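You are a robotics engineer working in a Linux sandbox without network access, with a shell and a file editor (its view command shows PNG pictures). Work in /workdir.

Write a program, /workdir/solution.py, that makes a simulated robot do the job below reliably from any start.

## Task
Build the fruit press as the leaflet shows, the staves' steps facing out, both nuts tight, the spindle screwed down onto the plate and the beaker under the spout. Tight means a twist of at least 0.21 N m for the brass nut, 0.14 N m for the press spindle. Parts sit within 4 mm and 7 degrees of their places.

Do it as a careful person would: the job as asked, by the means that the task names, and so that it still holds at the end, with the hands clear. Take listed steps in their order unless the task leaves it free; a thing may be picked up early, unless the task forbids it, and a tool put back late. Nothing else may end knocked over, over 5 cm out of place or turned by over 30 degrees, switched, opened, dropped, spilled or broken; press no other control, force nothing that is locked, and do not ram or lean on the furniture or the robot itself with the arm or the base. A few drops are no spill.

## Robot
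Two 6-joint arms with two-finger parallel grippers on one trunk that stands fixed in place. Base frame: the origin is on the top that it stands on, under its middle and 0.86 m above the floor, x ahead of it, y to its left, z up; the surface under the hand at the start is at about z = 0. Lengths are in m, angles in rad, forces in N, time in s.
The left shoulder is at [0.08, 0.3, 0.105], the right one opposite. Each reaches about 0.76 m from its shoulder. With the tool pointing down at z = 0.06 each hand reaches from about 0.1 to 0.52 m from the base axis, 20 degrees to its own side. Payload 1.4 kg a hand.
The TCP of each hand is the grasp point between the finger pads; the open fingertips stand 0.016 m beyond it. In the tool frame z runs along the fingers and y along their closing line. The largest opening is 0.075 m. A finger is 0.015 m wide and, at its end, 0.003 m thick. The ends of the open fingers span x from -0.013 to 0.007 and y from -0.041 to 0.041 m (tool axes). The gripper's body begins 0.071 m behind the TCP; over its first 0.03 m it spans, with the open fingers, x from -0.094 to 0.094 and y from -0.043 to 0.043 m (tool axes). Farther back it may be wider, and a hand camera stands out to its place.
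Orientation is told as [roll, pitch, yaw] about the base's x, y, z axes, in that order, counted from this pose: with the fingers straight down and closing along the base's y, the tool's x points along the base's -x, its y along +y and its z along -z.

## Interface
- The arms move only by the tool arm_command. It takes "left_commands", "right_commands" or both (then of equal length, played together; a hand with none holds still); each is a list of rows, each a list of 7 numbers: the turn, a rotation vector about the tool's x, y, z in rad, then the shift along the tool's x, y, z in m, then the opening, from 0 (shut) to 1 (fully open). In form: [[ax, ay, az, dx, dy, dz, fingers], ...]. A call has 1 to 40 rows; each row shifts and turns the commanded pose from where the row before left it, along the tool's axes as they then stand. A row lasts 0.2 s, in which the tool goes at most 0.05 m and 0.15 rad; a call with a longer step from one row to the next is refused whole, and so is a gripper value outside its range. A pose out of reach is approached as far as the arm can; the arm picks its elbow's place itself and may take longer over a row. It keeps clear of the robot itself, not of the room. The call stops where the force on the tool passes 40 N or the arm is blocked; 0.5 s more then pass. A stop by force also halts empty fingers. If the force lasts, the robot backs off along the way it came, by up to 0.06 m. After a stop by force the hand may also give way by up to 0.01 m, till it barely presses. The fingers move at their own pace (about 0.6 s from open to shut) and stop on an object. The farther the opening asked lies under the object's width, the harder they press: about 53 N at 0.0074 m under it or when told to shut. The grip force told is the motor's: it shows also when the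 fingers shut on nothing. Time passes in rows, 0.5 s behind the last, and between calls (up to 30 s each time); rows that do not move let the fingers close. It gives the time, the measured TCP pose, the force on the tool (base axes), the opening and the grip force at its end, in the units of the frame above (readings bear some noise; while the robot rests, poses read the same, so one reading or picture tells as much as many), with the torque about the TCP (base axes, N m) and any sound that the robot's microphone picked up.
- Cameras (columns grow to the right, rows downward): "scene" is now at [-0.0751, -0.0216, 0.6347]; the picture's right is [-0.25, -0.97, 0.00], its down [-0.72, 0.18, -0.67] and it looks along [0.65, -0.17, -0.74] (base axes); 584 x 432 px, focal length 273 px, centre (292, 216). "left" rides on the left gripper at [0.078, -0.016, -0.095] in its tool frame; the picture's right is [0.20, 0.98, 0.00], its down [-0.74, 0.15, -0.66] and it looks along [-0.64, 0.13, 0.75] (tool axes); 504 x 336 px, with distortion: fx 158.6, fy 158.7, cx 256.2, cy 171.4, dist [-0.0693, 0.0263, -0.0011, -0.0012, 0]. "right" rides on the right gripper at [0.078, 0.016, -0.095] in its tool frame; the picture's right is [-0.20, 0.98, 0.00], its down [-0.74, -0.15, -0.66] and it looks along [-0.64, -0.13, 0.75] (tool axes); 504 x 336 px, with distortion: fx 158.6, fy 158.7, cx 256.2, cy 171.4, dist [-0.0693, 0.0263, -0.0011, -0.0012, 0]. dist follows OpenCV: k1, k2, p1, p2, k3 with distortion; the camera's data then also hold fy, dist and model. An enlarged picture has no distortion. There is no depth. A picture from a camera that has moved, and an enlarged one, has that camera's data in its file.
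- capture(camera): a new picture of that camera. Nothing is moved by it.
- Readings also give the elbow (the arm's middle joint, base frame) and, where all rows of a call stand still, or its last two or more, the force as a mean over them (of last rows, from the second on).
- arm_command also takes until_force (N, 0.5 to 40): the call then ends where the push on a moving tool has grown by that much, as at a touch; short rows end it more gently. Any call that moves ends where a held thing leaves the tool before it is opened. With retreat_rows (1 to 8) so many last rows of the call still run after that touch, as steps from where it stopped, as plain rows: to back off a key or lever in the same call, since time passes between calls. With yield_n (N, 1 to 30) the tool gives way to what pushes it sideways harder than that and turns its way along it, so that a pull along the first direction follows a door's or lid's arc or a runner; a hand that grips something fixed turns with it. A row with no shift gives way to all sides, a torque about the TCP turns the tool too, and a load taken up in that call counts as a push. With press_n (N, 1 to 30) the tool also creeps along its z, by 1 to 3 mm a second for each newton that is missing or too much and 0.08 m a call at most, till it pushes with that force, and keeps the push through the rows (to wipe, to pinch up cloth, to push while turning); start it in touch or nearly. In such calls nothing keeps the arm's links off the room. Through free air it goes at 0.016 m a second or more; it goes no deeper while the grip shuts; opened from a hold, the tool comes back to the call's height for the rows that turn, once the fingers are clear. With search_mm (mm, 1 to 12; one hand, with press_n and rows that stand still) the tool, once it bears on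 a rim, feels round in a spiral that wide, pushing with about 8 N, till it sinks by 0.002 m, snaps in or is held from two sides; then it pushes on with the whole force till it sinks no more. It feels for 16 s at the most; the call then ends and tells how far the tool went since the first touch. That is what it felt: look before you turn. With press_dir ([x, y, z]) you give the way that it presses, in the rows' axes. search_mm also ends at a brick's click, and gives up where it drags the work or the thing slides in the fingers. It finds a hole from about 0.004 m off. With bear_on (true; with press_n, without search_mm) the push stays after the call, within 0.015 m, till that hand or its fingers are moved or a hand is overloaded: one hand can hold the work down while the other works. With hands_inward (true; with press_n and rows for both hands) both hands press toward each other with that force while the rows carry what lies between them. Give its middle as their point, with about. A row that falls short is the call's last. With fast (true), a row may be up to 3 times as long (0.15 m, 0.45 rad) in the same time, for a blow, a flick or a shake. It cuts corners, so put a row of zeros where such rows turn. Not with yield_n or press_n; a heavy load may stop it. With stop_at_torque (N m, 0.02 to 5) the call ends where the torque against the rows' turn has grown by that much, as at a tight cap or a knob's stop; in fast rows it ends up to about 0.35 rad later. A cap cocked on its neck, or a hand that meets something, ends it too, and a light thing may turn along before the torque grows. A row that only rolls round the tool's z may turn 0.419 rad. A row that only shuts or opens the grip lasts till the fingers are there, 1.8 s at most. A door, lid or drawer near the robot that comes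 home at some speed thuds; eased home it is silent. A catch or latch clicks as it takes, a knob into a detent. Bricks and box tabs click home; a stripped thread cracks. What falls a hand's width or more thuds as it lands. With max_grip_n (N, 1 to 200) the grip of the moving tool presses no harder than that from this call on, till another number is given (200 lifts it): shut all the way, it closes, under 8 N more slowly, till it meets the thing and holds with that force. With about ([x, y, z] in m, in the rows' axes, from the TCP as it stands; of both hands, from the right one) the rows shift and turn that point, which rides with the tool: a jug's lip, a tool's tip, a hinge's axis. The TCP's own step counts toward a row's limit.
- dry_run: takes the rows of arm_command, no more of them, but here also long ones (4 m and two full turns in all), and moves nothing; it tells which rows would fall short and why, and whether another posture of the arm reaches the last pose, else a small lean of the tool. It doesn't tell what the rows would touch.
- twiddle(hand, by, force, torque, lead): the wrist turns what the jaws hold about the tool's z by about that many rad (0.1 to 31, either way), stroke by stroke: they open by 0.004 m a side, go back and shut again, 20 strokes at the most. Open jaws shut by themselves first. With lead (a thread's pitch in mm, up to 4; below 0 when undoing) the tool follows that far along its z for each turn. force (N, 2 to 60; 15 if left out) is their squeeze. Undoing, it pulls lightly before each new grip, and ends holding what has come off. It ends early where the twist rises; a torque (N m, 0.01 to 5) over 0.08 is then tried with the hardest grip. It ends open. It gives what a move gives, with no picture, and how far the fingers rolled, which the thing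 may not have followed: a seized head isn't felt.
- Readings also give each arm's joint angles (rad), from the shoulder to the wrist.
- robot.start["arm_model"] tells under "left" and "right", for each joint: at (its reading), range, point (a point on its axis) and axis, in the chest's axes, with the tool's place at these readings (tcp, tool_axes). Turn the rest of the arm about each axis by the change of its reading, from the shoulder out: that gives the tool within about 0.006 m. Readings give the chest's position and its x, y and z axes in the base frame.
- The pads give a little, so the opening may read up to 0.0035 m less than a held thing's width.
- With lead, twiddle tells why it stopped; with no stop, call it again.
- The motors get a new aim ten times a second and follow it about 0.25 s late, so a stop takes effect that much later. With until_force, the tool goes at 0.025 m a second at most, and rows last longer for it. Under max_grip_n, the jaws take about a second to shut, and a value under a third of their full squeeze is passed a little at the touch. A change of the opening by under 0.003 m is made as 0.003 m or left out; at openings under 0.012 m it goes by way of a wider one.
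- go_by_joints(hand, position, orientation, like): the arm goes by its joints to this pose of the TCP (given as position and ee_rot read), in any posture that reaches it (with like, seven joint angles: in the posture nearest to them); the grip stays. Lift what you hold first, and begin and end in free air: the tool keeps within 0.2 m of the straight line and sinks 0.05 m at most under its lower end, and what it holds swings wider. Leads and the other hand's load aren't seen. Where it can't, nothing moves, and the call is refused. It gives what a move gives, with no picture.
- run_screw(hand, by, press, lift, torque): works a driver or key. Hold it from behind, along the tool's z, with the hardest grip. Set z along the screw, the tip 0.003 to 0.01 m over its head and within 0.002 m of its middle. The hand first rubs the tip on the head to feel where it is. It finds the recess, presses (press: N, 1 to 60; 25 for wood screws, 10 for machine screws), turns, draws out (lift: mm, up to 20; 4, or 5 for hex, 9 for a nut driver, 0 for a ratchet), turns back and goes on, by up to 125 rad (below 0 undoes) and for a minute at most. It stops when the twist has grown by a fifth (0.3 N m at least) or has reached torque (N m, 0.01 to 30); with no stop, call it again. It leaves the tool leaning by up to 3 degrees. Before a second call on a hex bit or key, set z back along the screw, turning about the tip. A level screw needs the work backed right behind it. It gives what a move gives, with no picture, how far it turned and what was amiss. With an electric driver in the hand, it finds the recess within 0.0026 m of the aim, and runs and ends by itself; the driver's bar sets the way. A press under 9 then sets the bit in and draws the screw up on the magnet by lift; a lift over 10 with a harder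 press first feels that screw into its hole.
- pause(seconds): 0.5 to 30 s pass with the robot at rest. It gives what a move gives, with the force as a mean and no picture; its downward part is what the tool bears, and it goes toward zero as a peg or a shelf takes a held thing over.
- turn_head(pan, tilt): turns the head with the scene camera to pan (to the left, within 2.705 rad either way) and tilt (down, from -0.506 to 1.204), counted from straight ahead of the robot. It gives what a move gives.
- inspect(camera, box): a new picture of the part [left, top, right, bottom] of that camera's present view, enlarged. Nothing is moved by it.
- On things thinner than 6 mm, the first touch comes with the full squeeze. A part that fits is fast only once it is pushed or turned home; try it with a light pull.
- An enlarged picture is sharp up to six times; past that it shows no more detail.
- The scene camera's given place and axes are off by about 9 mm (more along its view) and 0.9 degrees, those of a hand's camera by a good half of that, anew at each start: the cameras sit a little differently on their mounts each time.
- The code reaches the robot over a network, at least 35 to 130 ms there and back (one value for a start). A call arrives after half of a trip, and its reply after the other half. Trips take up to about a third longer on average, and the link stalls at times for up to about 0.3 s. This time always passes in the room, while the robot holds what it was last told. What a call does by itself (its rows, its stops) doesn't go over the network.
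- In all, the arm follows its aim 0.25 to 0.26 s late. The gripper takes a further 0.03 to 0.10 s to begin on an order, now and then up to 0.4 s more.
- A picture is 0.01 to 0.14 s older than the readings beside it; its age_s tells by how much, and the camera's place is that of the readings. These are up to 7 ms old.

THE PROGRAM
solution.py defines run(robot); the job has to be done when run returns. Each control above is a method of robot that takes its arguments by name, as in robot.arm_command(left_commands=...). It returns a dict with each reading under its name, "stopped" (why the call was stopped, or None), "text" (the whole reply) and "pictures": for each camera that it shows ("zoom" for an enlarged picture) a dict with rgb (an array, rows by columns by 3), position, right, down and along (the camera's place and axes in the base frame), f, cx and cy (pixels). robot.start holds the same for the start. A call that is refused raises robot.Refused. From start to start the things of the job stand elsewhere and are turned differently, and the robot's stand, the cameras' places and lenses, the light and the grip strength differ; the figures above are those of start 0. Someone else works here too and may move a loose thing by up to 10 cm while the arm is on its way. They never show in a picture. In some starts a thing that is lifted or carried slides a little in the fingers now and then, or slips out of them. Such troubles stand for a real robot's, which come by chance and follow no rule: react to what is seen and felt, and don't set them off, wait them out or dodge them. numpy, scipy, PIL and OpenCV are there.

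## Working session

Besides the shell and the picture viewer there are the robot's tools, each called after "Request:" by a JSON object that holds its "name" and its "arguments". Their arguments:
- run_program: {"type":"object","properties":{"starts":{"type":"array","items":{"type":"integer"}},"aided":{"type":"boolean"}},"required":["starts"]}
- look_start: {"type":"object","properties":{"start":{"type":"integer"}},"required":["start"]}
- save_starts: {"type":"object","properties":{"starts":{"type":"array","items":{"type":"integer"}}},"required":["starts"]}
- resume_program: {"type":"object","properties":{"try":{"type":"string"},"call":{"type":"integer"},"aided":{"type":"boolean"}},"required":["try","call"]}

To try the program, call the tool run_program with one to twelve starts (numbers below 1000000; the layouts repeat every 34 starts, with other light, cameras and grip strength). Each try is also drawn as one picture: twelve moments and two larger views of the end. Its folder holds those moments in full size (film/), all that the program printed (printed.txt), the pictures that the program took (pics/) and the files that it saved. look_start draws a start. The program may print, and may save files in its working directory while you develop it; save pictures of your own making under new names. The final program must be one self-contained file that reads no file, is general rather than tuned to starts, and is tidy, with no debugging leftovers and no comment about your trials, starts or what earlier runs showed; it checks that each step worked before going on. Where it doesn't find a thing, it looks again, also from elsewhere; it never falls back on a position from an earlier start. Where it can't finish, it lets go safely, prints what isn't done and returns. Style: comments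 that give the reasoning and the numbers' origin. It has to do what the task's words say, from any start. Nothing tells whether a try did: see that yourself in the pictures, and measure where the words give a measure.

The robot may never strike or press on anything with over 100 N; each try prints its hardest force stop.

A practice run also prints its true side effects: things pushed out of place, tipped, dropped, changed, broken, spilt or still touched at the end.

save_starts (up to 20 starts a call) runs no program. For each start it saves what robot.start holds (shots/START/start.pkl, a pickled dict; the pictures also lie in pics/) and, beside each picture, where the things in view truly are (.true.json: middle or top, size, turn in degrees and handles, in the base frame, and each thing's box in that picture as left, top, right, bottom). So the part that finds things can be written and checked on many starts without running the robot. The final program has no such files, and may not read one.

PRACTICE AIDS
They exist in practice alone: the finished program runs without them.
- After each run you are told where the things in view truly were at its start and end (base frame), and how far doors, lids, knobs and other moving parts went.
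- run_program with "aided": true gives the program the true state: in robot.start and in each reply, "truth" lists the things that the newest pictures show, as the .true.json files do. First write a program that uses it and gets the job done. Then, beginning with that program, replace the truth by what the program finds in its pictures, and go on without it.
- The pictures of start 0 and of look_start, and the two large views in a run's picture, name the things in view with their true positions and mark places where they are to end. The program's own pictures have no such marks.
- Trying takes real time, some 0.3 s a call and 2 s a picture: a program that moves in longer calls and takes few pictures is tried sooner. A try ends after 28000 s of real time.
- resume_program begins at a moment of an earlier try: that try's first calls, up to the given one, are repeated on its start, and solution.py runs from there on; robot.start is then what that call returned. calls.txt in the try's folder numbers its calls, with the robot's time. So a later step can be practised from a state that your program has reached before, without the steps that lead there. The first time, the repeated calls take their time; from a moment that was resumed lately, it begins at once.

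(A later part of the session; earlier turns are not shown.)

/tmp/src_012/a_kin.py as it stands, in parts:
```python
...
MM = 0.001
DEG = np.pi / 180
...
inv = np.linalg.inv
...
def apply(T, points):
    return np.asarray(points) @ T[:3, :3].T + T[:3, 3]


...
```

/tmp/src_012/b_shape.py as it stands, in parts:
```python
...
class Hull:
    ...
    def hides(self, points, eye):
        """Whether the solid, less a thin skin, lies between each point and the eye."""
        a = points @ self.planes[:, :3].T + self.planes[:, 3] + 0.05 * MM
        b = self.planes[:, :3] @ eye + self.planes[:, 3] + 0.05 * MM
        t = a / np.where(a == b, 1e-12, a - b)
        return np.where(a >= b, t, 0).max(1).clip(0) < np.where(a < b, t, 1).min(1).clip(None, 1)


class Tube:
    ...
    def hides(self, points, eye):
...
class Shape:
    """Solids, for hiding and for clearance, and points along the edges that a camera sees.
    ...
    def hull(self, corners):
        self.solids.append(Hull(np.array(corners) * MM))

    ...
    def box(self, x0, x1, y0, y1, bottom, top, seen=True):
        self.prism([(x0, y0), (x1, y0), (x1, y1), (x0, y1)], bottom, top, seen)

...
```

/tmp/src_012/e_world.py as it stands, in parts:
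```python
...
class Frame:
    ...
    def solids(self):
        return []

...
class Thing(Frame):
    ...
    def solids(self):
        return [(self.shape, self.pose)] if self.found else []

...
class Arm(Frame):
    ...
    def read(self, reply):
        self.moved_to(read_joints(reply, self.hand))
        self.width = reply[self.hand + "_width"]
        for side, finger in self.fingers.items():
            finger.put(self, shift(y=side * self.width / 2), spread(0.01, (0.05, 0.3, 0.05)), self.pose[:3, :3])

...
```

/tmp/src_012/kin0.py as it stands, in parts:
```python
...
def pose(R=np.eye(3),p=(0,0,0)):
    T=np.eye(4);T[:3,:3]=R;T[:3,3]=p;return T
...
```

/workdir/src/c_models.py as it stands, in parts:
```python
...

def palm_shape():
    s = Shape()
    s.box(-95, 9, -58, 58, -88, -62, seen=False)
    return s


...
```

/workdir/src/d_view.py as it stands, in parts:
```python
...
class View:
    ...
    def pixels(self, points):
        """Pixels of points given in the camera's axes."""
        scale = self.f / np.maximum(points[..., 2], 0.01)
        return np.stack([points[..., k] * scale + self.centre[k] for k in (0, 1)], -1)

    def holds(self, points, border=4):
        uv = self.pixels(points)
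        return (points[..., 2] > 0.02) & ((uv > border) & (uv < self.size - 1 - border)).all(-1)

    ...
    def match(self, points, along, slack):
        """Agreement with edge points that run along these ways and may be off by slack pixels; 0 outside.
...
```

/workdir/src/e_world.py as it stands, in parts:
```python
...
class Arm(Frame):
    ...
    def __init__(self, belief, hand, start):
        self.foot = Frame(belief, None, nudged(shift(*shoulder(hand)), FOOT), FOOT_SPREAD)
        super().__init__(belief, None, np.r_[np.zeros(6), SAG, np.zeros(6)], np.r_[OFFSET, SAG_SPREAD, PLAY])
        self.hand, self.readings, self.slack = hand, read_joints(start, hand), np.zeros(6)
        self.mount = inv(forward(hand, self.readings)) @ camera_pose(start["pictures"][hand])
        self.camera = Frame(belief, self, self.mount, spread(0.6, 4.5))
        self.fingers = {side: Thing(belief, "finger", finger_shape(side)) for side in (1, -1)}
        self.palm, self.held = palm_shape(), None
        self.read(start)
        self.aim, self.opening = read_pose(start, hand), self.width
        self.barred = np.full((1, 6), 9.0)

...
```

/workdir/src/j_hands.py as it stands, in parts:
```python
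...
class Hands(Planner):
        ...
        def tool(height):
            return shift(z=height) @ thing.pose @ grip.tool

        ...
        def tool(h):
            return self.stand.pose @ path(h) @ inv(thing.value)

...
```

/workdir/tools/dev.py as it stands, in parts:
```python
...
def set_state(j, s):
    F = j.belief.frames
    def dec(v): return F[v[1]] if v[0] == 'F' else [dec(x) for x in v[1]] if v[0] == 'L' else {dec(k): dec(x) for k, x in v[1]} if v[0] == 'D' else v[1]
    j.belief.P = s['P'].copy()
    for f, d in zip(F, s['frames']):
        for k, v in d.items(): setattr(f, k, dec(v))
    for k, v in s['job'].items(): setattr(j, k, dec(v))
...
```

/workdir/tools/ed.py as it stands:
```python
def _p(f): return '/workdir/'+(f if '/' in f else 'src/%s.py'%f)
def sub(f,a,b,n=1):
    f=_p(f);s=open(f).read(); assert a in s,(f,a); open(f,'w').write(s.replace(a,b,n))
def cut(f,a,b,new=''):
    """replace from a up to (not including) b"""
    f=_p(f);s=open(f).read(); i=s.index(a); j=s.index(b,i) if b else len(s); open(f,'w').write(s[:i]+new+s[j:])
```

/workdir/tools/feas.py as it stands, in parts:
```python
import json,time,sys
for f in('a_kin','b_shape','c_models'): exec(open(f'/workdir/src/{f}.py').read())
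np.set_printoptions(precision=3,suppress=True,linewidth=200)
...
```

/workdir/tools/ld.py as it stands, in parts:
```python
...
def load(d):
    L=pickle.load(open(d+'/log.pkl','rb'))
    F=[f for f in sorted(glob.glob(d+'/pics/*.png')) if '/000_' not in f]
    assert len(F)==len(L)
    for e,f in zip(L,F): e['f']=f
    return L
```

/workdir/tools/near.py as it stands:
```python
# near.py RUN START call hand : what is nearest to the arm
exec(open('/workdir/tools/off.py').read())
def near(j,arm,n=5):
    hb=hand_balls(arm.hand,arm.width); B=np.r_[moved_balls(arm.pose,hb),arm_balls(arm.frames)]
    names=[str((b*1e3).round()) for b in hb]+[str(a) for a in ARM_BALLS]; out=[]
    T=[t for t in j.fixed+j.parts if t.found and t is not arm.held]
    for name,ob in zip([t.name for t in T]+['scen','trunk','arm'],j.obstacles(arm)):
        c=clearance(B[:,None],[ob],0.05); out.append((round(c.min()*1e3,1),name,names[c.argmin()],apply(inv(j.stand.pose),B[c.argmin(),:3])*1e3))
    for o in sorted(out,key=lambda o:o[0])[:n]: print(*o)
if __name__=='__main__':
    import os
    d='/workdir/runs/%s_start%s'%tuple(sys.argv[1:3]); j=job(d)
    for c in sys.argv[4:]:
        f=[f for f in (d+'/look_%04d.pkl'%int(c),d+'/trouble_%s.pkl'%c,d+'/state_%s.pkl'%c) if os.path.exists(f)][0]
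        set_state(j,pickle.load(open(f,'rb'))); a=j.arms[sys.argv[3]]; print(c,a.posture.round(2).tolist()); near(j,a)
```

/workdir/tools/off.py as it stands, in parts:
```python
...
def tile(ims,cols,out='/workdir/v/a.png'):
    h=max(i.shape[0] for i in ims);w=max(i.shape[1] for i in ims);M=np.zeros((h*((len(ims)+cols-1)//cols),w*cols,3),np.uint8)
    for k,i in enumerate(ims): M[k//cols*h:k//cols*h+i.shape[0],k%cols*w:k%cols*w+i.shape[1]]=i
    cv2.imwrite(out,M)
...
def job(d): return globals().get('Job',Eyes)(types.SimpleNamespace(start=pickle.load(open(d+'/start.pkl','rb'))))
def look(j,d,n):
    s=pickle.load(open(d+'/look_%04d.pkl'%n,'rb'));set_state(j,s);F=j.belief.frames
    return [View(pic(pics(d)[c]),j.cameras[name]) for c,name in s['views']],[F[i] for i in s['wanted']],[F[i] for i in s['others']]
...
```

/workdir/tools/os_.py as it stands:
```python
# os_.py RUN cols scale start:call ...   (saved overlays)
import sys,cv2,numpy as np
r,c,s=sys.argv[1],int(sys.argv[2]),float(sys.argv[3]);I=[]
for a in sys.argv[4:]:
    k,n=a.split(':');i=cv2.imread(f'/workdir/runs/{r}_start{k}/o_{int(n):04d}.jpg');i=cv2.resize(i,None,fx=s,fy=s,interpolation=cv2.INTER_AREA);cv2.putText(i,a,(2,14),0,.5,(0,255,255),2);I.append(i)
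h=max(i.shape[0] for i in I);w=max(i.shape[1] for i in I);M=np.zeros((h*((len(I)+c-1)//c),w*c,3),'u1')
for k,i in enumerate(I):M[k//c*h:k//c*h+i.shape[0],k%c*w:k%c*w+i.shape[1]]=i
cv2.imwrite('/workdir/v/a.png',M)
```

```bash
cd /workdir && grep -h TIGHTEN runs/014_start*/log.txt | sed 's/ [0-9]*\/[0-9]*\/[0-9]* / /; s/\([0-9]\)\.[0-9]:/\1:/g; s/:0\./:./g' | cut -c1-330; grep -il crack runs/014_start*/log.txt; tools/lg 014 1 1060 1100 130 "look|JOINT"; python tools/os_.py 014 1 0.75 1:1073 14:955 14:1432
```

```text
985 TIGHTEN nut 0:.32 0:.39 1:.29 2:.23 3:.28 4:.47 4:.26 5:.32 5:.33 6:.37 7:.41 7:.59 8:.52 8:.47
1232 TIGHTEN nut 0:.36 0:.18 2:.20 3:.11 5:.09 6:.03 8:-0.01 10:-0.03 12:-0.09 14:.11 15:.20 16:.29 17:.21 19:.43 19:.17 20:.35 20:.27 21:.39 22:.29 23:.35 23:.45 23:.26 24:.36 25:.49 25:.35 26:.67 26:.42 26:.40
1564 TIGHTEN spindle 1:.29 1:.24 2:.22 3:.24 3:.30 4:.26 5:.30 6:.29 6:.26 7:.26 8:.33 9:.24 10:.32 10:.43 10:.35 10:.38
1187 TIGHTEN nut 1:.11 2:.16 3:.32 3:.22 5:.29 6:.42 6:.18 7:.25 8:.28 9:.34 10:.29 11:.55 11:.32 12:.37 12:.33 13:.49 13:.32 14:.46 14:.34 15:.36 15:.45 15:.33 16:.38 16:.40 17:.38 17:.46 17:.34 18:.42 18:.37 19:.39 19:.35 20:.39 21:.37 21:.33 22:.33 23:.34 24:.24 25:.29 26:.24 27:.31 28:.15 29:.19 30:.16 32:.14 34:.11 36:.06 3
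1533 TIGHTEN spindle 0:.21 1:.20 2:.19 4:.26 4:.21 6:.23 7:.16 8:.30 9:.24 10:.18 11:.23 12:.22 13:.26 14:.24 15:.26 16:.30 16:.25 17:.28 18:.38 18:.28 19:.64 19:.49 19:.41
1690 TIGHTEN nut 0:.27 1:.42 2:.52 3:.64 4:.49 5:.56 7:.64 8:.67 9:1.07 9:.71 10:.73 11:.92 12:.74 13:.85 13:.73 15:.73 15:.88 16:.66 17:.63 18:.80 19:.58 21:.78 21:.53 23:.60 24:.65 25:.65 26:.44 27:.38 29:.41 31:.36 32:.31 34:.27 35:.37 36:.23 38:.28 40:.13 42:.10 44:.06 46:.02 48:-0.11 50:-0.14 51:.02 52:.37 53:.40 54:.70 54:
1755 TIGHTEN nut 1:.02 2:-0.07 4:-0.01 6:-0.13 7:.01 9:.22 10:.42 11:.58 12:.66 12:.69 13:.70 14:.73 15:.75 16:.76 17:1.03 18:.99 18:.72 19:.67 20:.62 22:.78 22:.59 24:.55 25:.60 26:.56 27:.56 28:.51 30:.49 31:.59 32:.46 34:.49 35:.36 36:.31 38:.31 40:.31 42:.26 43:.21 45:.17 47:.07 49:-0.03 51:-0.10 52:-0.09 54:.04 55:.26 56:.3
1824 TIGHTEN nut 0:.09 1:.12 3:.05 5:-0.06 7:-0.05 9:-0.09 10:.22 11:.21 12:.47 13:.50 14:.79 15:.97 15:.71 16:.91 17:.88 18:.78 19:.74 20:.68 21:.76 22:.72 23:.73 24:.69 25:.62 26:.83 26:.62 28:.71 29:.56 30:.56 31:.53 33:.48 34:.54 35:.51 37:.35 38:.42 40:.37 41:.28 43:.24 45:.25 47:.18 48:.11 51:.11 52:-0.03 54:-0.05 56:.01 5
1894 TIGHTEN nut 0:.20 2:.12 4:.03 6:-0.06 7:-0.04 9:-0.09 11:-0.13 13:.17 14:.29 15:.39 15:.74 16:.78 17:.72 17:.93 19:.88 19:.81 20:.79 21:.79 22:1.00 23:.74 24:.74 25:.75 26:.84 27:.81 27:.64 29:.60 30:.58 31:.61 32:.53 34:.58 35:.49 36:.46 38:.56 39:.39 41:.45 42:.37 44:.36 45:.24 47:.23 49:.20 51:.08 53:.05 55:-0.05 57:-0.1
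1956 TIGHTEN nut 1:.19 2:.12 3:.09 6:.15 7:-0.03 9:.02 11:-0.09 13:-0.06 14:-0.00 15:.48 16:.42 17:.50 18:.58 19:.70 19:.81 20:.79 21:.80 22:.80 23:.80 24:.79 25:.77 25:.73 27:.83 27:.70 29:.83 30:.74 31:.65 32:.61 33:.59 35:.60 36:.52 37:.64 38:.51 39:.56 41:.42 42:.39 44:.44 45:.31 47:.28 49:.28 50:.17 52:.16 54:.13 56:.09 57:
2013 TIGHTEN nut 0:.33 2:.29 3:.25 4:.16 6:.11 8:.10 9:.03 11:-0.03 13:-0.04 15:-0.07 17:-0.13 18:.08 19:.38 20:.45 21:.64 22:.64 22:.80 23:.82 24:.82 25:.87 26:.79 27:1.05 28:.79 28:.73 29:.75 30:.65 31:.65 32:.69 34:.78 35:.57 36:.66 37:.58 38:.57 39:.52 41:.50 42:.54 43:.43 45:.44 47:.34 48:.40 50:.31 52:.31 53:.19 55:.15 56:
2074 TIGHTEN nut 0:.34 2:.39 3:.23 5:.22 6:.14 8:.19 10:.04 12:-0.04 14:-0.10 15:-0.09 17:-0.08 19:.17 19:.24 21:.51 21:.59 22:.73 22:.77 23:.90 24:.92 25:1.02 25:.81 26:.96 27:.79 28:.95 29:.77 30:.76 31:.74 32:.74 33:.88 34:.65 35:.66 36:.64 38:.57 39:.61 40:.67 42:.57 43:.44 44:.47 46:.37 47:.43 49:.32 50:.33 52:.29 54:.15 56
2132 TIGHTEN nut 0:.34 1:.41 2:.46 4:.39 5:.30 6:.25 8:.22 10:.11 11:.11 13:.08 15:.12 16:.14 18:-0.02 20:-0.01 21:.18 22:.51 23:.56 24:.60 25:.75 25:.88 26:.91 27:.95 28:.87 28:.88 29:.81 30:.81 31:.78 32:.73 33:.84 34:.74 35:.66 36:.65 37:.77 38:.74 40:.58 41:.56 42:.51 44:.55 45:.53 46:.55 47:.43 49:.46 50:.42 52:.29 54:.30 5
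1194 TIGHTEN nut 1:.20 2:.12 3:.24 4:.19 5:.26 7:.25 8:.31 8:.28 9:.34 10:.34 10:.28 12:.40 12:.27 13:.30 14:.39 14:.26 15:.30 16:.22 17:.26 19:.16 20:.29 21:.15 22:.15 24:.17 25:.11 27:-0.00 30:-0.05 31:-0.03 33:.08 34:.35 34:.34 35:.43 35:.36 35:.43 35:.38 36:.51 36:.52 36:.45
1400 TIGHTEN nut 0:.19 1:.13 3:.18 4:.23 5:.35 6:.21 7:.13 9:.11 10:.14 12:.18 13:.01 16:.04 18:-0.07 19:-0.09 21:-0.04 22:.18 23:.21 25:.48 25:.25 26:.34 26:.31 27:.35 28:.55 28:.38 28:.45 28:.40 29:.40 29:.36 30:.43 30:.38 31:.41 31:.36 31:.34 32:.50 32:.40 32:.56 32:.45 32:.41
1621 TIGHTEN spindle 1:.21 2:.25 3:.21 4:.22 5:.25 6:.26 6:.30 7:.30 8:.25 8:.28 9:.25 10:.31 11:.26 12:.28 12:.25 13:.24 14:.91 14:.79 14:.69
1728 TIGHTEN nut 0:.36 1:.68 3:.75 4:.53 5:.43 6:.53 7:.99 8:.57 9:.69 10:.88 11:.69 12:.74 13:.58 15:.64 16:.55 18:.62 19:.80 20:.74 21:.46 23:.66 24:.44 25:.41 26:.45 28:.53 29:.34 31:.31 33:.41 34:.20 36:.26 37:.18 39:.10 41:.09 43:.04 45:-0.13 47:-0.08 48:.00 49:.29 51:.54 51:.75 52:.83 53:.90 54:1.05 55:1.05 56:.93 57:.93 5
1790 TIGHTEN nut 1:-0.06 2:-0.14 4:-0.12 5:.10 7:.49 8:.82 8:.86 9:.56 10:1.17 11:.81 12:.72 13:.79 14:.78 16:.81 17:.98 18:.63 19:.64 20:.70 21:.59 23:.58 24:.74 25:.73 26:.48 27:.65 29:.56 30:.44 32:.45 33:.36 35:.29 36:.34 38:.26 40:.20 42:.26 44:.12 46:.16 47:.01 50:-0.05 51:-0.02 52:.21 53:.40 54:.53 55:.75 56:.98 56:.99 57
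1852 TIGHTEN nut 1:.04 2:.03 4:-0.11 6:-0.07 8:-0.03 9:.32 10:.39 11:.49 12:.56 13:.64 14:.74 15:.89 16:.72 18:.61 18:.75 20:.80 21:.67 22:.63 24:.73 25:.76 26:.60 27:.74 28:.55 30:.69 31:.47 32:.62 34:.43 35:.45 37:.39 38:.32 40:.32 42:.29 43:.24 45:.21 47:.13 49:.09 51:-0.08 53:-0.09 55:-0.02 56:.28 57:.40 57:.66 58:.94 59:.90
1913 TIGHTEN nut 0:.27 2:.09 3:.08 6:-0.01 7:-0.12 9:-0.09 11:-0.05 12:.28 13:.45 14:.46 15:.68 16:.63 17:.68 19:.76 20:.78 21:.79 22:.69 23:.64 24:.60 26:.81 27:.61 28:.77 29:.60 31:.51 32:.46 33:.51 35:.63 36:.45 38:.43 39:.35 41:.40 42:.29 44:.29 46:.27 48:.13 50:.08 51:.02 53:-0.06 55:-0.05 57:-0.03 58:.35 59:.41 60:.60 61:.
1965 TIGHTEN nut 0:.12 2:.21 3:.15 5:.05 7:.00 9:-0.09 11:-0.03 12:-0.08 14:.18 15:.39 16:.60 17:.65 18:.73 19:.81 20:.83 21:.83 22:.82 23:.75 24:.94 25:.65 26:.94 27:.67 28:.59 30:.63 31:.58 32:.54 34:.54 35:.47 37:.62 38:.46 39:.49 41:.41 43:.34 44:.28 46:.27 48:.27 50:.18 52:.16 53:.05 56:.03 58:-0.09 59:-0.00 60:.19 61:.54 6
2019 TIGHTEN nut 0:.28 2:.27 3:.26 4:.08 6:.11 8:.03 9:-0.12 12:-0.08 14:-0.11 15:.10 16:.30 18:.53 18:.61 19:.69 20:.84 21:.94 22:.82 23:.77 24:.89 26:.77 27:.70 28:.69 29:.64 30:.66 31:.65 33:.54 34:.66 35:.59 37:.52 38:.49 40:.60 41:.41 43:.50 44:.32 46:.46 47:.33 49:.26 51:.09 53:.15 55:.11 57:-0.02 58:.01 60:-0.10 61:.10 62
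2075 TIGHTEN nut 1:.29 2:.28 3:.22 5:.19 7:.20 8:.11 10:.05 12:-0.06 14:-0.06 16:-0.05 17:.14 18:.33 19:.58 20:.77 21:.85 22:.90 23:.84 23:.84 25:.80 26:.77 27:.96 28:.70 29:.93 30:.62 31:.86 33:.66 34:.63 35:.59 36:.58 38:.69 39:.52 41:.49 42:.55 44:.41 45:.42 47:.31 49:.27 50:.31 52:.23 54:.20 56:.14 58:.05 59:-0.04 61:-0.06 6
2118 TIGHTEN spindle 0:.42 1:1.07 2:.88 2:1.11 3:1.06 4:1.11 4:1.14 5:1.32 5:1.81 5:1.42 6:1.33 7:1.26 7:1.44 8:1.34 8:1.47 9:1.24 10:1.17 10:1.14 11:1.19 12:1.18 13:1.16 14:1.51 14:1.79 14:1.44 14:1.82 14:1.64 14:1.59
1069 look sl nut 0.73/138 | 0.71 0.86 [-0.6 -0.3 -0. -0.1 -0.1 0.5]
1073 look slr MISSING nut 0.66/191 | [-0. 0. 0. 0. 0. 0.] [-0. -0. -0. -0. 0. 0.]
1076 look slr stand 0.62/669 nut 0.65/61 | 0.65 0.64 0.89 0.76 [ 0.1 0.1 0.2 -0.1 0.5 -0.4] [-0.6 0.5 0.1 -0. 0.2 -0.9]
1076 JOINT 1 nut [ 1.3 0.2 150.4 -4. -1. 24.8] pinch [-0.3 0.2 9.4]
1081 look slr MISSING nut 0.65/153 | [ 0. -0. 0. 0. 0. -0.] [ 0. 0. 0. 0. 0. -0.]
1084 look slr stand 0.62/673 nut 0.61/64 | 0.64 0.44 0.65 0.85 0.65 [ 0. 0. 0. -0. -0.1 -0. ] [-0.4 0.5 -0.2 -0.1 -0.6 -0.5]
1084 JOINT 0.2 nut [ 0.5 0.6 149.8 -0.1 -1.5 16.5] pinch [-0.3 0.2 9.6]
1089 look slr MISSING nut 0.64/134 | [-0. 0. -0. 0. 0. 0.] [-0. -0. -0. 0. 0. 0.]
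1092 look slr stand 0.61/672 nut 0.66/69 | 0.62 0.42 0.67 0.86 0.69 [-0. -0. -0. 0.1 -0.2 -0.1] [-0.6 0.8 -0.1 -0.5 -0.7 -0.2]
1092 JOINT 0.4 nut [ 0.6 1.2 149.6 -0.8 -0.4 7.5] pinch [-0.5 -0.2 9.6]
1096 look slr stand 0.39/149 nut 0.71/188 | 0.72 0.40 0.71 0.84 0.81 [-0. -0. -0. 0.3 -0.5 -0.2] [ 0.5 0.2 0.1 0. -0.1 0.2]
1096 JOINT 0.4 nut [ -0. 0.6 149.3 -0.7 0.3 7.4] pinch [-0.6 -0.4 9.5]
1100 look slr stand 0.71/150 nut 0.66/140 | 0.59 0.75 0.71 0.45 0.73 [-0. -0. -0.2 -0.2 -0.2 -0. ] [-0.4 -0.1 0. 0.2 0. 0.1]
1100 JOINT 0.4 nut [-1. 0.3 71.5 -0.2 0.6 7.2] pinch [-0.5 -0.5 9.3]
```

View /workdir/v/a.png

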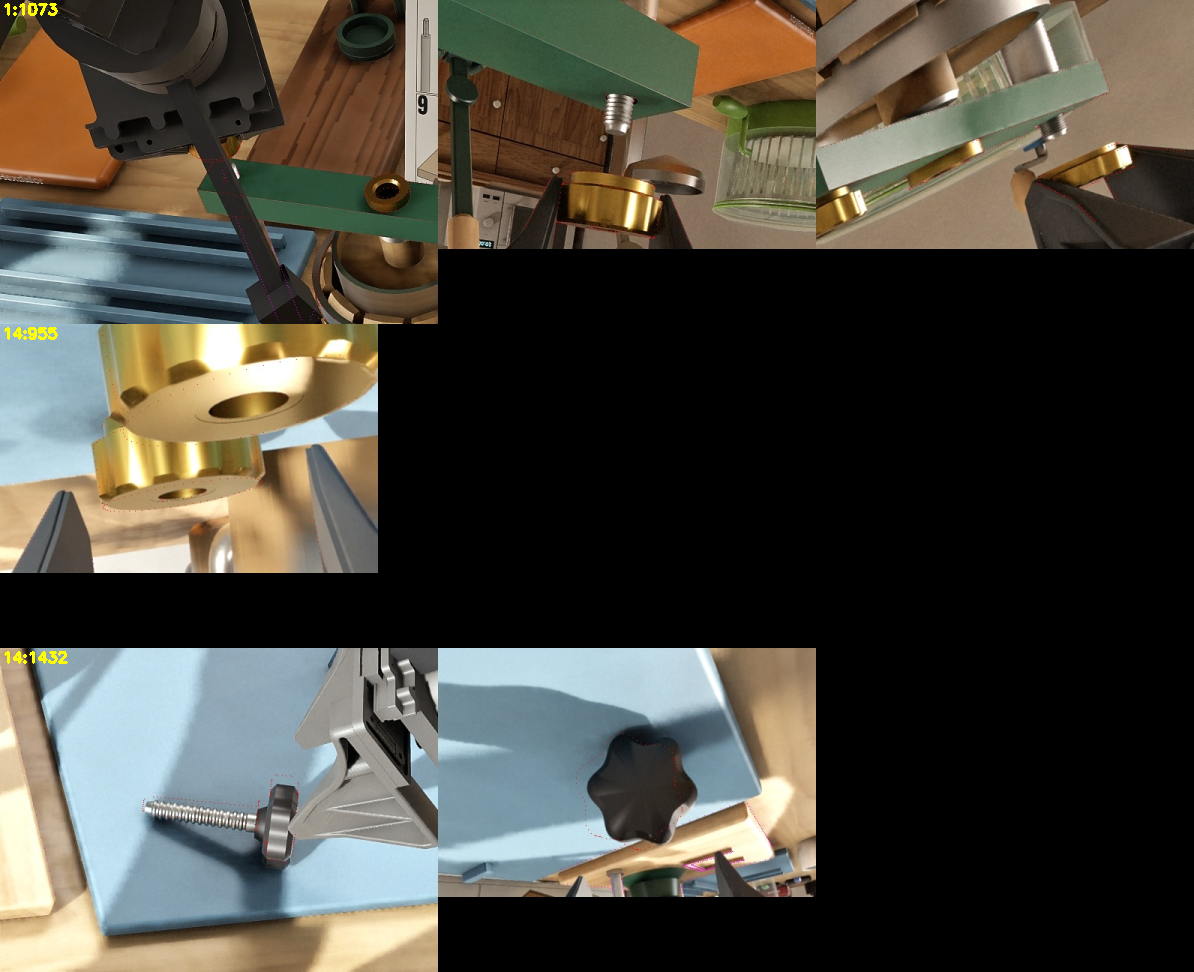

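```bash
cd /workdir && cp -r src /tmp/src_014
python - <<'E'
exec(open('tools/ed.py').read())
sub('c_models','''def palm_shape():
    s = Shape()
    s.box(-95, 9, -58, 58, -88, -62, seen=False)
    return s
''','''def palm_shape(mount):
    """What the hand hides, with a few mm to spare: its body, its camera and the camera's bracket."""
    s = Shape()
    s.box(-95, 9, -58, 58, -88, -62, seen=False)
    s.hull(apply(mount, np.array(list(itertools.product((-17, 17), (-17, 17), (-32, -1)))) * MM) / MM, seen=False)
    s.hull([(x, share * mount[1, 3] / MM + y, z + depth) for x, share, z in ((-20, 0, -125), (85, 1.1, -110))
            for y in (-8, 8) for depth in (-8, 8)], seen=False)
    return s
''')
sub('e_world','palm_shape(), None','palm_shape(self.mount), None')
E
sed -n '/^class Shape/,/^def clearance/p' src/b_shape.py | grep -n "def " ; cat > tools/t30.py <<'E'
exec(open('/workdir/tools/off.py').read())
ims=[]
for a in sys.argv[1:]:
    k,n,i=map(int,a.split(':')); d='/workdir/runs/014_start%d'%k; j=job(d); V,_,_=look(j,d,n); v=V[i]
    h,w=v.rgb.shape[:2]; y,x=np.mgrid[0:h:2,0:w:2]
    c=v.pixels(np.array([0,0,1.])); P=apply(v.camera.pose,np.stack([(x-c[0])/v.f,(y-c[1])/v.f,1+0*x],-1).reshape(-1,3))
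    im=v.rgb[...,::-1].copy()
    for arm in j.arms.values():
        for shape,T in arm.solids():
            for s in shape.solids:
                S=Shape(); S.solids=[s]; m=S.hides(apply(inv(T),P),apply(inv(T),v.camera.pose[:3,3])).reshape(x.shape)
                cv2.drawContours(im,[2*c for c in cv2.findContours(m.astype('u1'),cv2.RETR_LIST,cv2.CHAIN_APPROX_NONE)[0]],-1,(0,255,255),1)
    ims.append(cv2.resize(im,None,fx=.7,fy=.7,interpolation=cv2.INTER_AREA))
tile(ims,3)
E
python tools/t30.py 11:170:0 11:365:0 12:1564:0 0:187:0 2:809:0 0:185:0 || python tools/t30.py 11:170:0 11:365:0 12:1564:0 0:187:0 2:809:0 15:506:0
```

```text
10:    def __init__(self, spacing=2.5):
17:    def line(self, a, b, radius=0.0):
24:    def path(self, corners, z):
28:    def loop(self, corners, z):
31:    def circle(self, radius, z, at=(0, 0)):
38:    def hull(self, corners):
41:    def prism(self, corners, bottom, top, seen=True):
49:    def box(self, x0, x1, y0, y1, bottom, top, seen=True):
52:    def slab(self, x0, x1, y0, y1, bottom, top, r, seen=True):
61:    def tube(self, radius, bottom, top, bore=0.0, at=(0, 0), seen=True):
70:    def corners(self):
77:    def middle(self):
80:    def radius(self):
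83:    def skin(self):
89:    def outline(self, eye):
97:    def hides(self, points, eye):
105:    def distance(self, points, radii, reach):
117:def polar(radius, degrees):Traceback (most recent call last):
  File "/workdir/tools/t30.py", line 4, in <module>
    k,n,i=map(int,a.split(':')); d='/workdir/runs/014_start%d'%k; j=job(d); V,_,_=look(j,d,n); v=V[i]
                                                                    ~~~^^^
  File "<string>", line 28, in job
  File "/workdir/src/l_job.py", line 11, in __init__
    super().__init__(robot)
    ~~~~~~~~~~~~~~~~^^^^^^^
  File "/workdir/src/h_eyes.py", line 14, in __init__
    super().__init__(robot)
    ~~~~~~~~~~~~~~~~^^^^^^^
  File "/workdir/src/g_motion.py", line 25, in __init__
    super().__init__(robot)
    ~~~~~~~~~~~~~~~~^^^^^^^
  File "/workdir/src/f_bench.py", line 47, in __init__
    self.arms = {hand: Arm(belief, hand, robot.start) for hand in SIDE}
                       ~~~^^^^^^^^^^^^^^^^^^^^^^^^^^^
  File "/workdir/src/e_world.py", line 242, in __init__
    self.palm, self.held = palm_shape(self.mount), None
                           ~~~~~~~~~~^^^^^^^^^^^^
  File "/workdir/src/c_models.py", line 214, in palm_shape
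    s.hull(apply(mount, np.array(list(itertools.product((-17, 17), (-17, 17), (-32, -1)))) * MM) / MM, seen=False)
    ~~~~~~^^^^^^^^^^^^^^^^^^^^^^^^^^^^^^^^^^^^^^^^^^^^^^^^^^^^^^^^^^^^^^^^^^^^^^^^^^^^^^^^^^^^^^^^^^^^^^^^^^^^^^^^
TypeError: Shape.hull() got an unexpected keyword argument 'seen'
Traceback (most recent call last):
  File "/workdir/tools/t30.py", line 4, in <module>
    k,n,i=map(int,a.split(':')); d='/workdir/runs/014_start%d'%k; j=job(d); V,_,_=look(j,d,n); v=V[i]
                                                                    ~~~^^^
  File "<string>", line 28, in job
  File "/workdir/src/l_job.py", line 11, in __init__
    super().__init__(robot)
    ~~~~~~~~~~~~~~~~^^^^^^^
  File "/workdir/src/h_eyes.py", line 14, in __init__
    super().__init__(robot)
    ~~~~~~~~~~~~~~~~^^^^^^^
  File "/workdir/src/g_motion.py", line 25, in __init__
    super().__init__(robot)
    ~~~~~~~~~~~~~~~~^^^^^^^
  File "/workdir/src/f_bench.py", line 47, in __init__
    self.arms = {hand: Arm(belief, hand, robot.start) for hand in SIDE}
                       ~~~^^^^^^^^^^^^^^^^^^^^^^^^^^^
  File "/workdir/src/e_world.py", line 242, in __init__
    self.palm, self.held = palm_shape(self.mount), None
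                           ~~~~~~~~~~^^^^^^^^^^^^
  File "/workdir/src/c_models.py", line 214, in palm_shape
    s.hull(apply(mount, np.array(list(itertools.product((-17, 17), (-17, 17), (-32, -1)))) * MM) / MM, seen=False)
    ~~~~~~^^^^^^^^^^^^^^^^^^^^^^^^^^^^^^^^^^^^^^^^^^^^^^^^^^^^^^^^^^^^^^^^^^^^^^^^^^^^^^^^^^^^^^^^^^^^^^^^^^^^^^^^
TypeError: Shape.hull() got an unexpected keyword argument 'seen'
```

View /workdir/v/a.png

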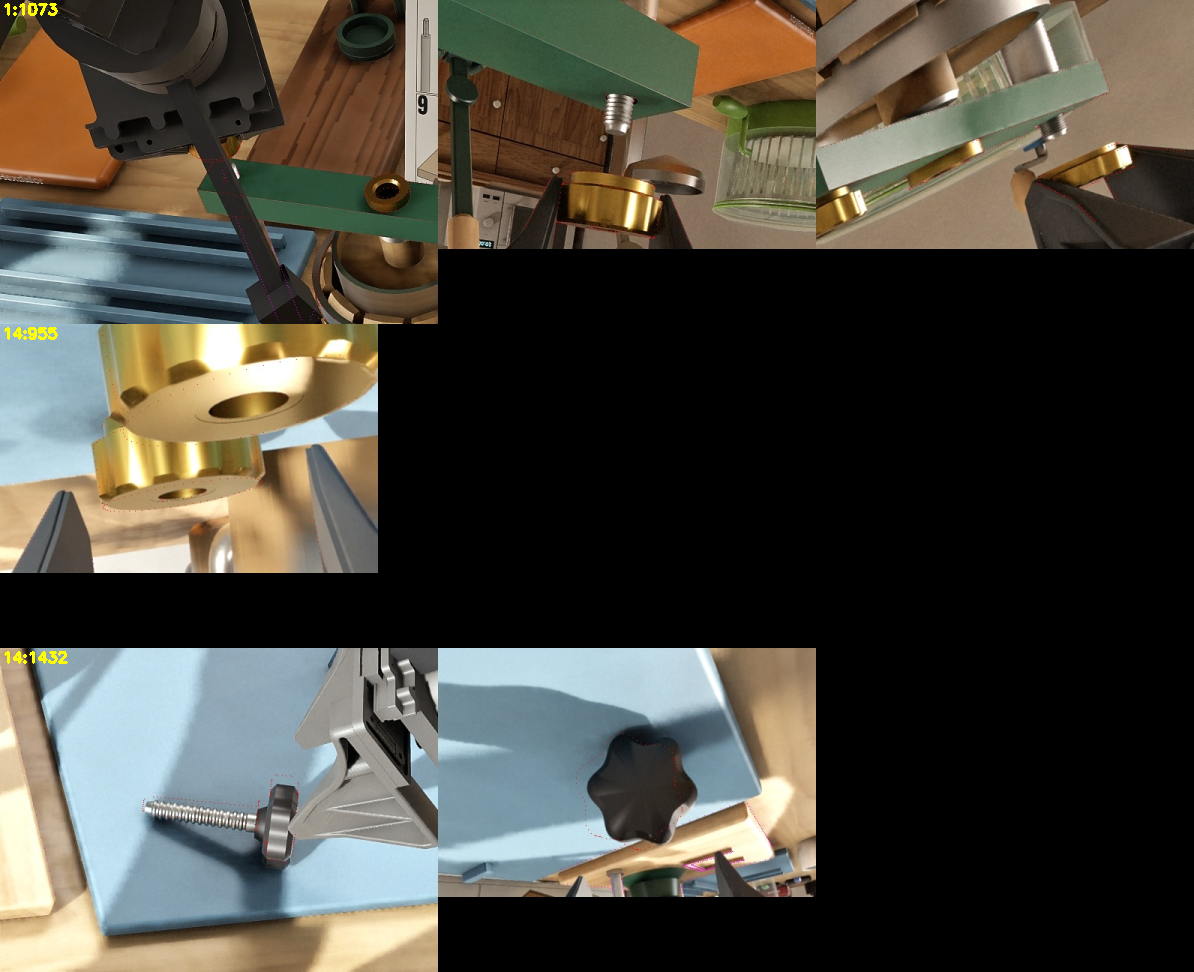

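```bash
cd /workdir && sed -n '/def hull/,+2p' src/b_shape.py && sed -i 's|\* MM) / MM, seen=False)|* MM) / MM)|; s|for depth in (-8, 8)\], seen=False)|for depth in (-8, 8)])|' src/c_models.py && python tools/t30.py 11:170:0 11:365:0 12:1564:0 0:187:0 2:809:0 15:506:0 2>&1 | tail -3
```

```text
    def hull(self, corners):
        self.solids.append(Hull(np.array(corners) * MM))
```

View /workdir/v/a.png

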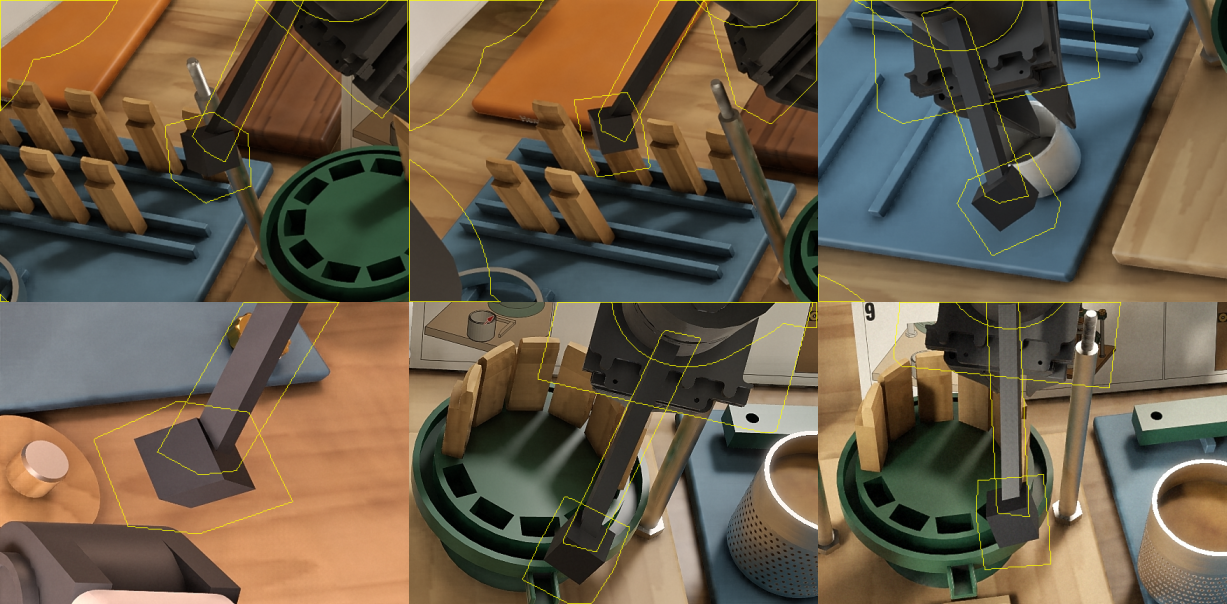

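```bash
cd /workdir && sed -n '/^class Hull/,/^class /p' src/b_shape.py | head -24; cat > /tmp/t.py <<'E'
import numpy as np,re,collections
np.set_printoptions(precision=0,suppress=True,linewidth=200)
D=collections.defaultdict(list)
for k,top in ((0,1000),(1,1600),(2,690),(3,930),(7,660),(11,600),(12,1600),(14,1650),(15,500)):
    who={}
    for l in open(f'/workdir/runs/014_start{k}/log.txt'):
        m=re.match(r'(\d+) \S+   [lr] (\w+)<',l)
        if m: who[int(m[1])]=m[2]
    for r in np.loadtxt(f'/workdir/runs/014_start{k}/sends.txt'):
        if r[0]<top and int(r[0]) in who: D[who[int(r[0])],int(r[2])].append(r[15:21]-r[9:15])
for k in sorted(D):
    A=abs(np.array(D[k]))*1e3
    if len(A)>60: print(k,len(A),*np.nanpercentile(A,[50,95,99.5],axis=0))
E
python /tmp/t.py; for k in 0 1 2 3 7 11 12 14; do grep "JOINT 0.6 hoop" runs/014_start$k/log.txt | head -2 | cut -d' ' -f5- | tr -s ' ' | tr '\n' ' ' | sed 's/pinch//g'; grep "SEAT hoop" runs/014_start$k/log.txt | cut -d' ' -f3-| tr -s ' '; echo; done | grep .; grep -h -E "SEAT (sieve|plate|beam|beaker|nut|spindle)" runs/014_start{1,12,14}/log.txt | cut -d' ' -f4- | tr -s ' ' | sort;  grep -h "JOINT 0.6 stave" runs/014_start{0,1,3,7,11,12,14}/log.txt | sed 's/\] pinch.*//' | awk '{print ($NF<1.8)?"in":($NF<13)?"part":"out"}' | sort | uniq -c
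```

```text
class Hull:
    """A convex solid."""

    bore = 0.0

    def __init__(self, corners):
        self.corners = np.asarray(corners, float)
        self.planes = np.unique(ConvexHull(self.corners).equations.round(7), axis=0)
        self.low, self.high = self.corners.min(0), self.corners.max(0)

    def distance(self, points):
        return (points @ self.planes[:, :3].T + self.planes[:, 3]).max(-1)

    def hides(self, points, eye):
        """Whether the solid, less a thin skin, lies between each point and the eye."""
        a = points @ self.planes[:, :3].T + self.planes[:, 3] + 0.05 * MM
        b = self.planes[:, :3] @ eye + self.planes[:, 3] + 0.05 * MM
        t = a / np.where(a == b, 1e-12, a - b)
        return np.where(a >= b, t, 0).max(1).clip(0) < np.where(a < b, t, 1).min(1).clip(None, 1)


class Tube:
('let_go', 0) 149 [ 3.  8. 14. 12.  4.  3.] [ 8. 20. 31. 29. 13. 10.] [15. 29. 38. 37. 18. 19.]
('screw_down', 0) 296 [ 4.  9. 14. 11. 12. 10.] [10. 24. 36. 35. 24. 27.] [12. 33. 53. 54. 28. 39.]
('shut', 0) 310 [3. 7. 8. 8. 5. 5.] [10. 22. 27. 24. 16. 17.] [23. 30. 39. 37. 24. 39.]
('sink', 1) 476 [ 3.  8. 13. 13.  4.  4.] [ 8. 29. 29. 45. 14. 11.] [12. 42. 38. 66. 20. 22.]
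('slide', 0) 1334 [ 4. 10. 13. 11.  7.  6.] [11. 26. 36. 40. 40. 52.] [25. 33. 44. 57. 54. 60.]
('slide', 1) 1268 [ 3. 10. 10.  9.  5.  4.] [ 9. 29. 28. 41. 14. 13.] [17. 45. 45. 64. 21. 30.]
('travel', 0) 757 [6. 7. 9. 7. 8. 8.] [31. 18. 19. 18. 27. 27.] [49. 26. 29. 32. 53. 45.]
('travel', 1) 148 [4. 9. 9. 9. 7. 6.] [11. 21. 32. 33. 15. 15.] [23. 33. 55. 53. 19. 28.]
hoop [ -0.6 1.3 -179.6 0.6 -0.3 10.9]  [ 0.3 -68.9 6.6] hoop [ -0.6 2.5 -179.8 2. -2.8 6.7]  [ 0.3 -69.3 6.7] 
hoop [ 0.3 1.8 179.9 0.3 -0.5 5.4]  [ 0.4 69.2 8.3] hoop [ 0.2 0.7 179.7 -0.9 -1.9 0.7]  [ 0.3 69.5 8.1] SEAT hoop [ 0.1 -0.4 -179.4 -0.2 -2.8 0.1]
hoop [ -1. 1.9 -179.8 2.6 -3.7 8.7]  [ -0.2 -70. 8.3] hoop [ 0.2 3.8 179.5 -0.1 -4.8 1.9]  [ -0.2 -70. 8.3] 
hoop [ -0.6 1.8 179.3 2.5 -2.9 7.2]  [ 0.3 -69.9 8.6] hoop [ -0.3 2.1 179.6 3. -2.9 3.7]  [ 0.4 -69.8 8.6] 
hoop [ -0.6 1.3 -180. 1. -0.9 6.7]  [ -0. -68.6 7.7] hoop [ -0.5 2.3 -179.7 0.3 -1.6 1.9]  [ -0. -68.6 7.6] 
hoop [ 0.4 1.9 -179.7 0.5 -0.7 12. ]  [ -0.1 -68.6 7.6] hoop [ 0.8 2.7 -179.4 0.7 -4.3 8.2]  [ 0.1 -68.7 7.6] 
hoop [ 0.6 0.9 -180. 0.2 -0.6 8.4]  [ 0.1 69.4 7.5] hoop [ 0.7 1.1 -179.9 -0. -0.6 6.7]  [ 0.2 69.3 7.5] SEAT hoop [ 0.4 -0.3 -179. -0.2 -2.3 0. ]
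hoop [0.8 0.6 0.1 0.1 0.4 9.3]  [ -0.2 -70. 8.5] hoop [ 1.2 1. -0.1 -0.1 0. 4. ]  [ -0.1 -70. 8.5] SEAT hoop [ 0.3 0.7 -0.2 -0.5 0.4 0. ]
beaker [ -0.1 0.1 -74.8 0.4 -1.1 0.3]
beaker [-0.1 -0. 90. -1.8 -1.1 0.4]
beaker [-0.1 -0.3 29.9 0.8 -0.3 1.7]
beam [ 0.6 -0. -0.2 -0.2 -0.3 -0.1]
beam [ 0.8 0.2 -0.2 -0.1 0.5 0. ]
beam [ 1.5 -0.2 -0.1 0. 0.8 -0.3]
nut [ -0.8 -0.8 -21.1 -0.7 0. 7.3]
nut [ 0.3 -0.5 70.3 0.1 -0.4 7. ]
nut [ 1.1 -0.2 -0.7 0.3 0.2 7. ]
nut [ 1.6 -0.6 24.8 0.1 0.1 6.8]
nut [-0.1 -1.3 23.8 -0. -0.3 7. ]
plate [ -0. -0.1 120.1 0.1 -1.3 -0.5]
plate [ 0.1 0.4 90.2 -1.4 0.7 -1. ]
plate [ 0.2 0. 74.8 -0.5 0.8 -0.8]
sieve [ 0.1 -0. 60.1 0.3 -1.5 -0.3]
sieve [ 0.1 -0.1 45.4 1.2 -0.9 -0.2]
sieve [ 0.2 0.1 75.3 0.2 -0.2 -0.2]
spindle [ 0.5 -0. 41.8 0.3 0.4 17.2]
spindle [ 0.6 0.6 -65.8 -1.2 -1.3 17.7]
spindle [ 0.7 0.5 11.9 -1.3 -0.9 15.9]
     69 in
     10 out
      1 part
```

```bash
cd /workdir && cat > /tmp/t.py <<'E'
exec(open('/workdir/tools/off.py').read())
d='/workdir/runs/014_start12'; j=job(d); set_state(j,pickle.load(open(d+'/trouble_1210.pkl','rb')))
np.set_printoptions(precision=2)
for n in j.nuts+[j.spindle,j.beaker]: print(n.name,n.found,n.pose[:3,3]*1e3,n.pose[:3,2], n.parent is not None)
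n=[n for n in j.nuts if not n.parent][0]
H=j.holds(n)
for a,t in H.items(): print(a.hand,[(round(np.arccos(-g.tool[2,2])/DEG),round(g.liking,2)) for g in t])
E
python /tmp/t.py; python - <<'E'
import json
for t in json.load(open('/workdir/shots/12/pics/000_scene.true.json'))['things']:
    if 'brass' in t['name']: print({k:v for k,v in t.items() if k!='handles'})
E
tools/lg 014 12 1060 1112 120 "JOINT|TROUBLE|STROKE|shut|SEAT"
```

```text
nut True [ 131.1  -179.34   13.93] [-0.96  0.29 -0.01] False
nut True [365.82  37.68 209.19] [0.01 0.02 1.  ] True
spindle True [ 182.94 -251.92   15.18] [0.49 0.84 0.24] False
beaker True [175.79 294.75   0.36] [-0.01 -0.    1.  ] False
left []
right [(85, np.float64(0.17)), (90, np.float64(0.2)), (95, np.float64(0.17)), (100, np.float64(0.13))]
1061 r shut<screw_down 1 {'max_grip_n': 10} at [ -0.5 -93.1 227. ] F [1.1 0.8 0.7] w 29.3 11.8 
1065 r shut<screw_down 1 {'max_grip_n': 10} at [ -0.4 -92.7 224.2] F [0.0 0.1 0.0] w 29.5 11.9 
1069 r shut<screw_down 1 {'max_grip_n': 10} at [ -0.3 -92.6 226.1] F [-2.3 -0.9 0.0] w 28.3 11.6 
1075 r shut<screw_down 1 {'max_grip_n': 10} at [ -0.7 -93.2 222.6] F [-2.3 -0.8 -0.5] w 28.7 11.4 
1079 r shut<screw_down 1 {'max_grip_n': 10} at [ -0.6 -92.1 225.3] F [0.2 0.1 1.9] w 29.3 12.2 
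1083 r shut<screw_down 1 {'max_grip_n': 10} at [ -0.1 -93.1 223.8] F [1.7 -0.5 -0.3] w 29.6 6.6 
1089 r shut<screw_down 1 {'max_grip_n': 10} at [ -0.6 -92.8 223.4] F [-2.3 0.1 -0.4] w 28.1 13.8 
1093 r shut<screw_down 1 {'max_grip_n': 10} at [ -0.7 -92. 223. ] F [0.5 -0.7 -0.1] w 28.7 12.0 
1097 r shut<screw_down 1 {'max_grip_n': 10} at [ -0.4 -92.6 222.7] F [0.6 -0.6 2.4] w 29.3 11.9 
1103 r shut<screw_down 1 {'max_grip_n': 10} at [ -0.7 -92. 221.9] F [1.2 0.5 2.3] w 29.6 7.1 
1107 r shut<screw_down 1 {'max_grip_n': 10} at [ -0.6 -92.2 220.8] F [0.9 0.1 1.8] w 28.7 11.6 
1111 r shut<screw_down 1 {'max_grip_n': 10} at [ 0.9 -91.6 218.5] F [0.1 0.1 1.0] w 33.3 7.6 
1111 TROUBLE the fingers missed the nut
```

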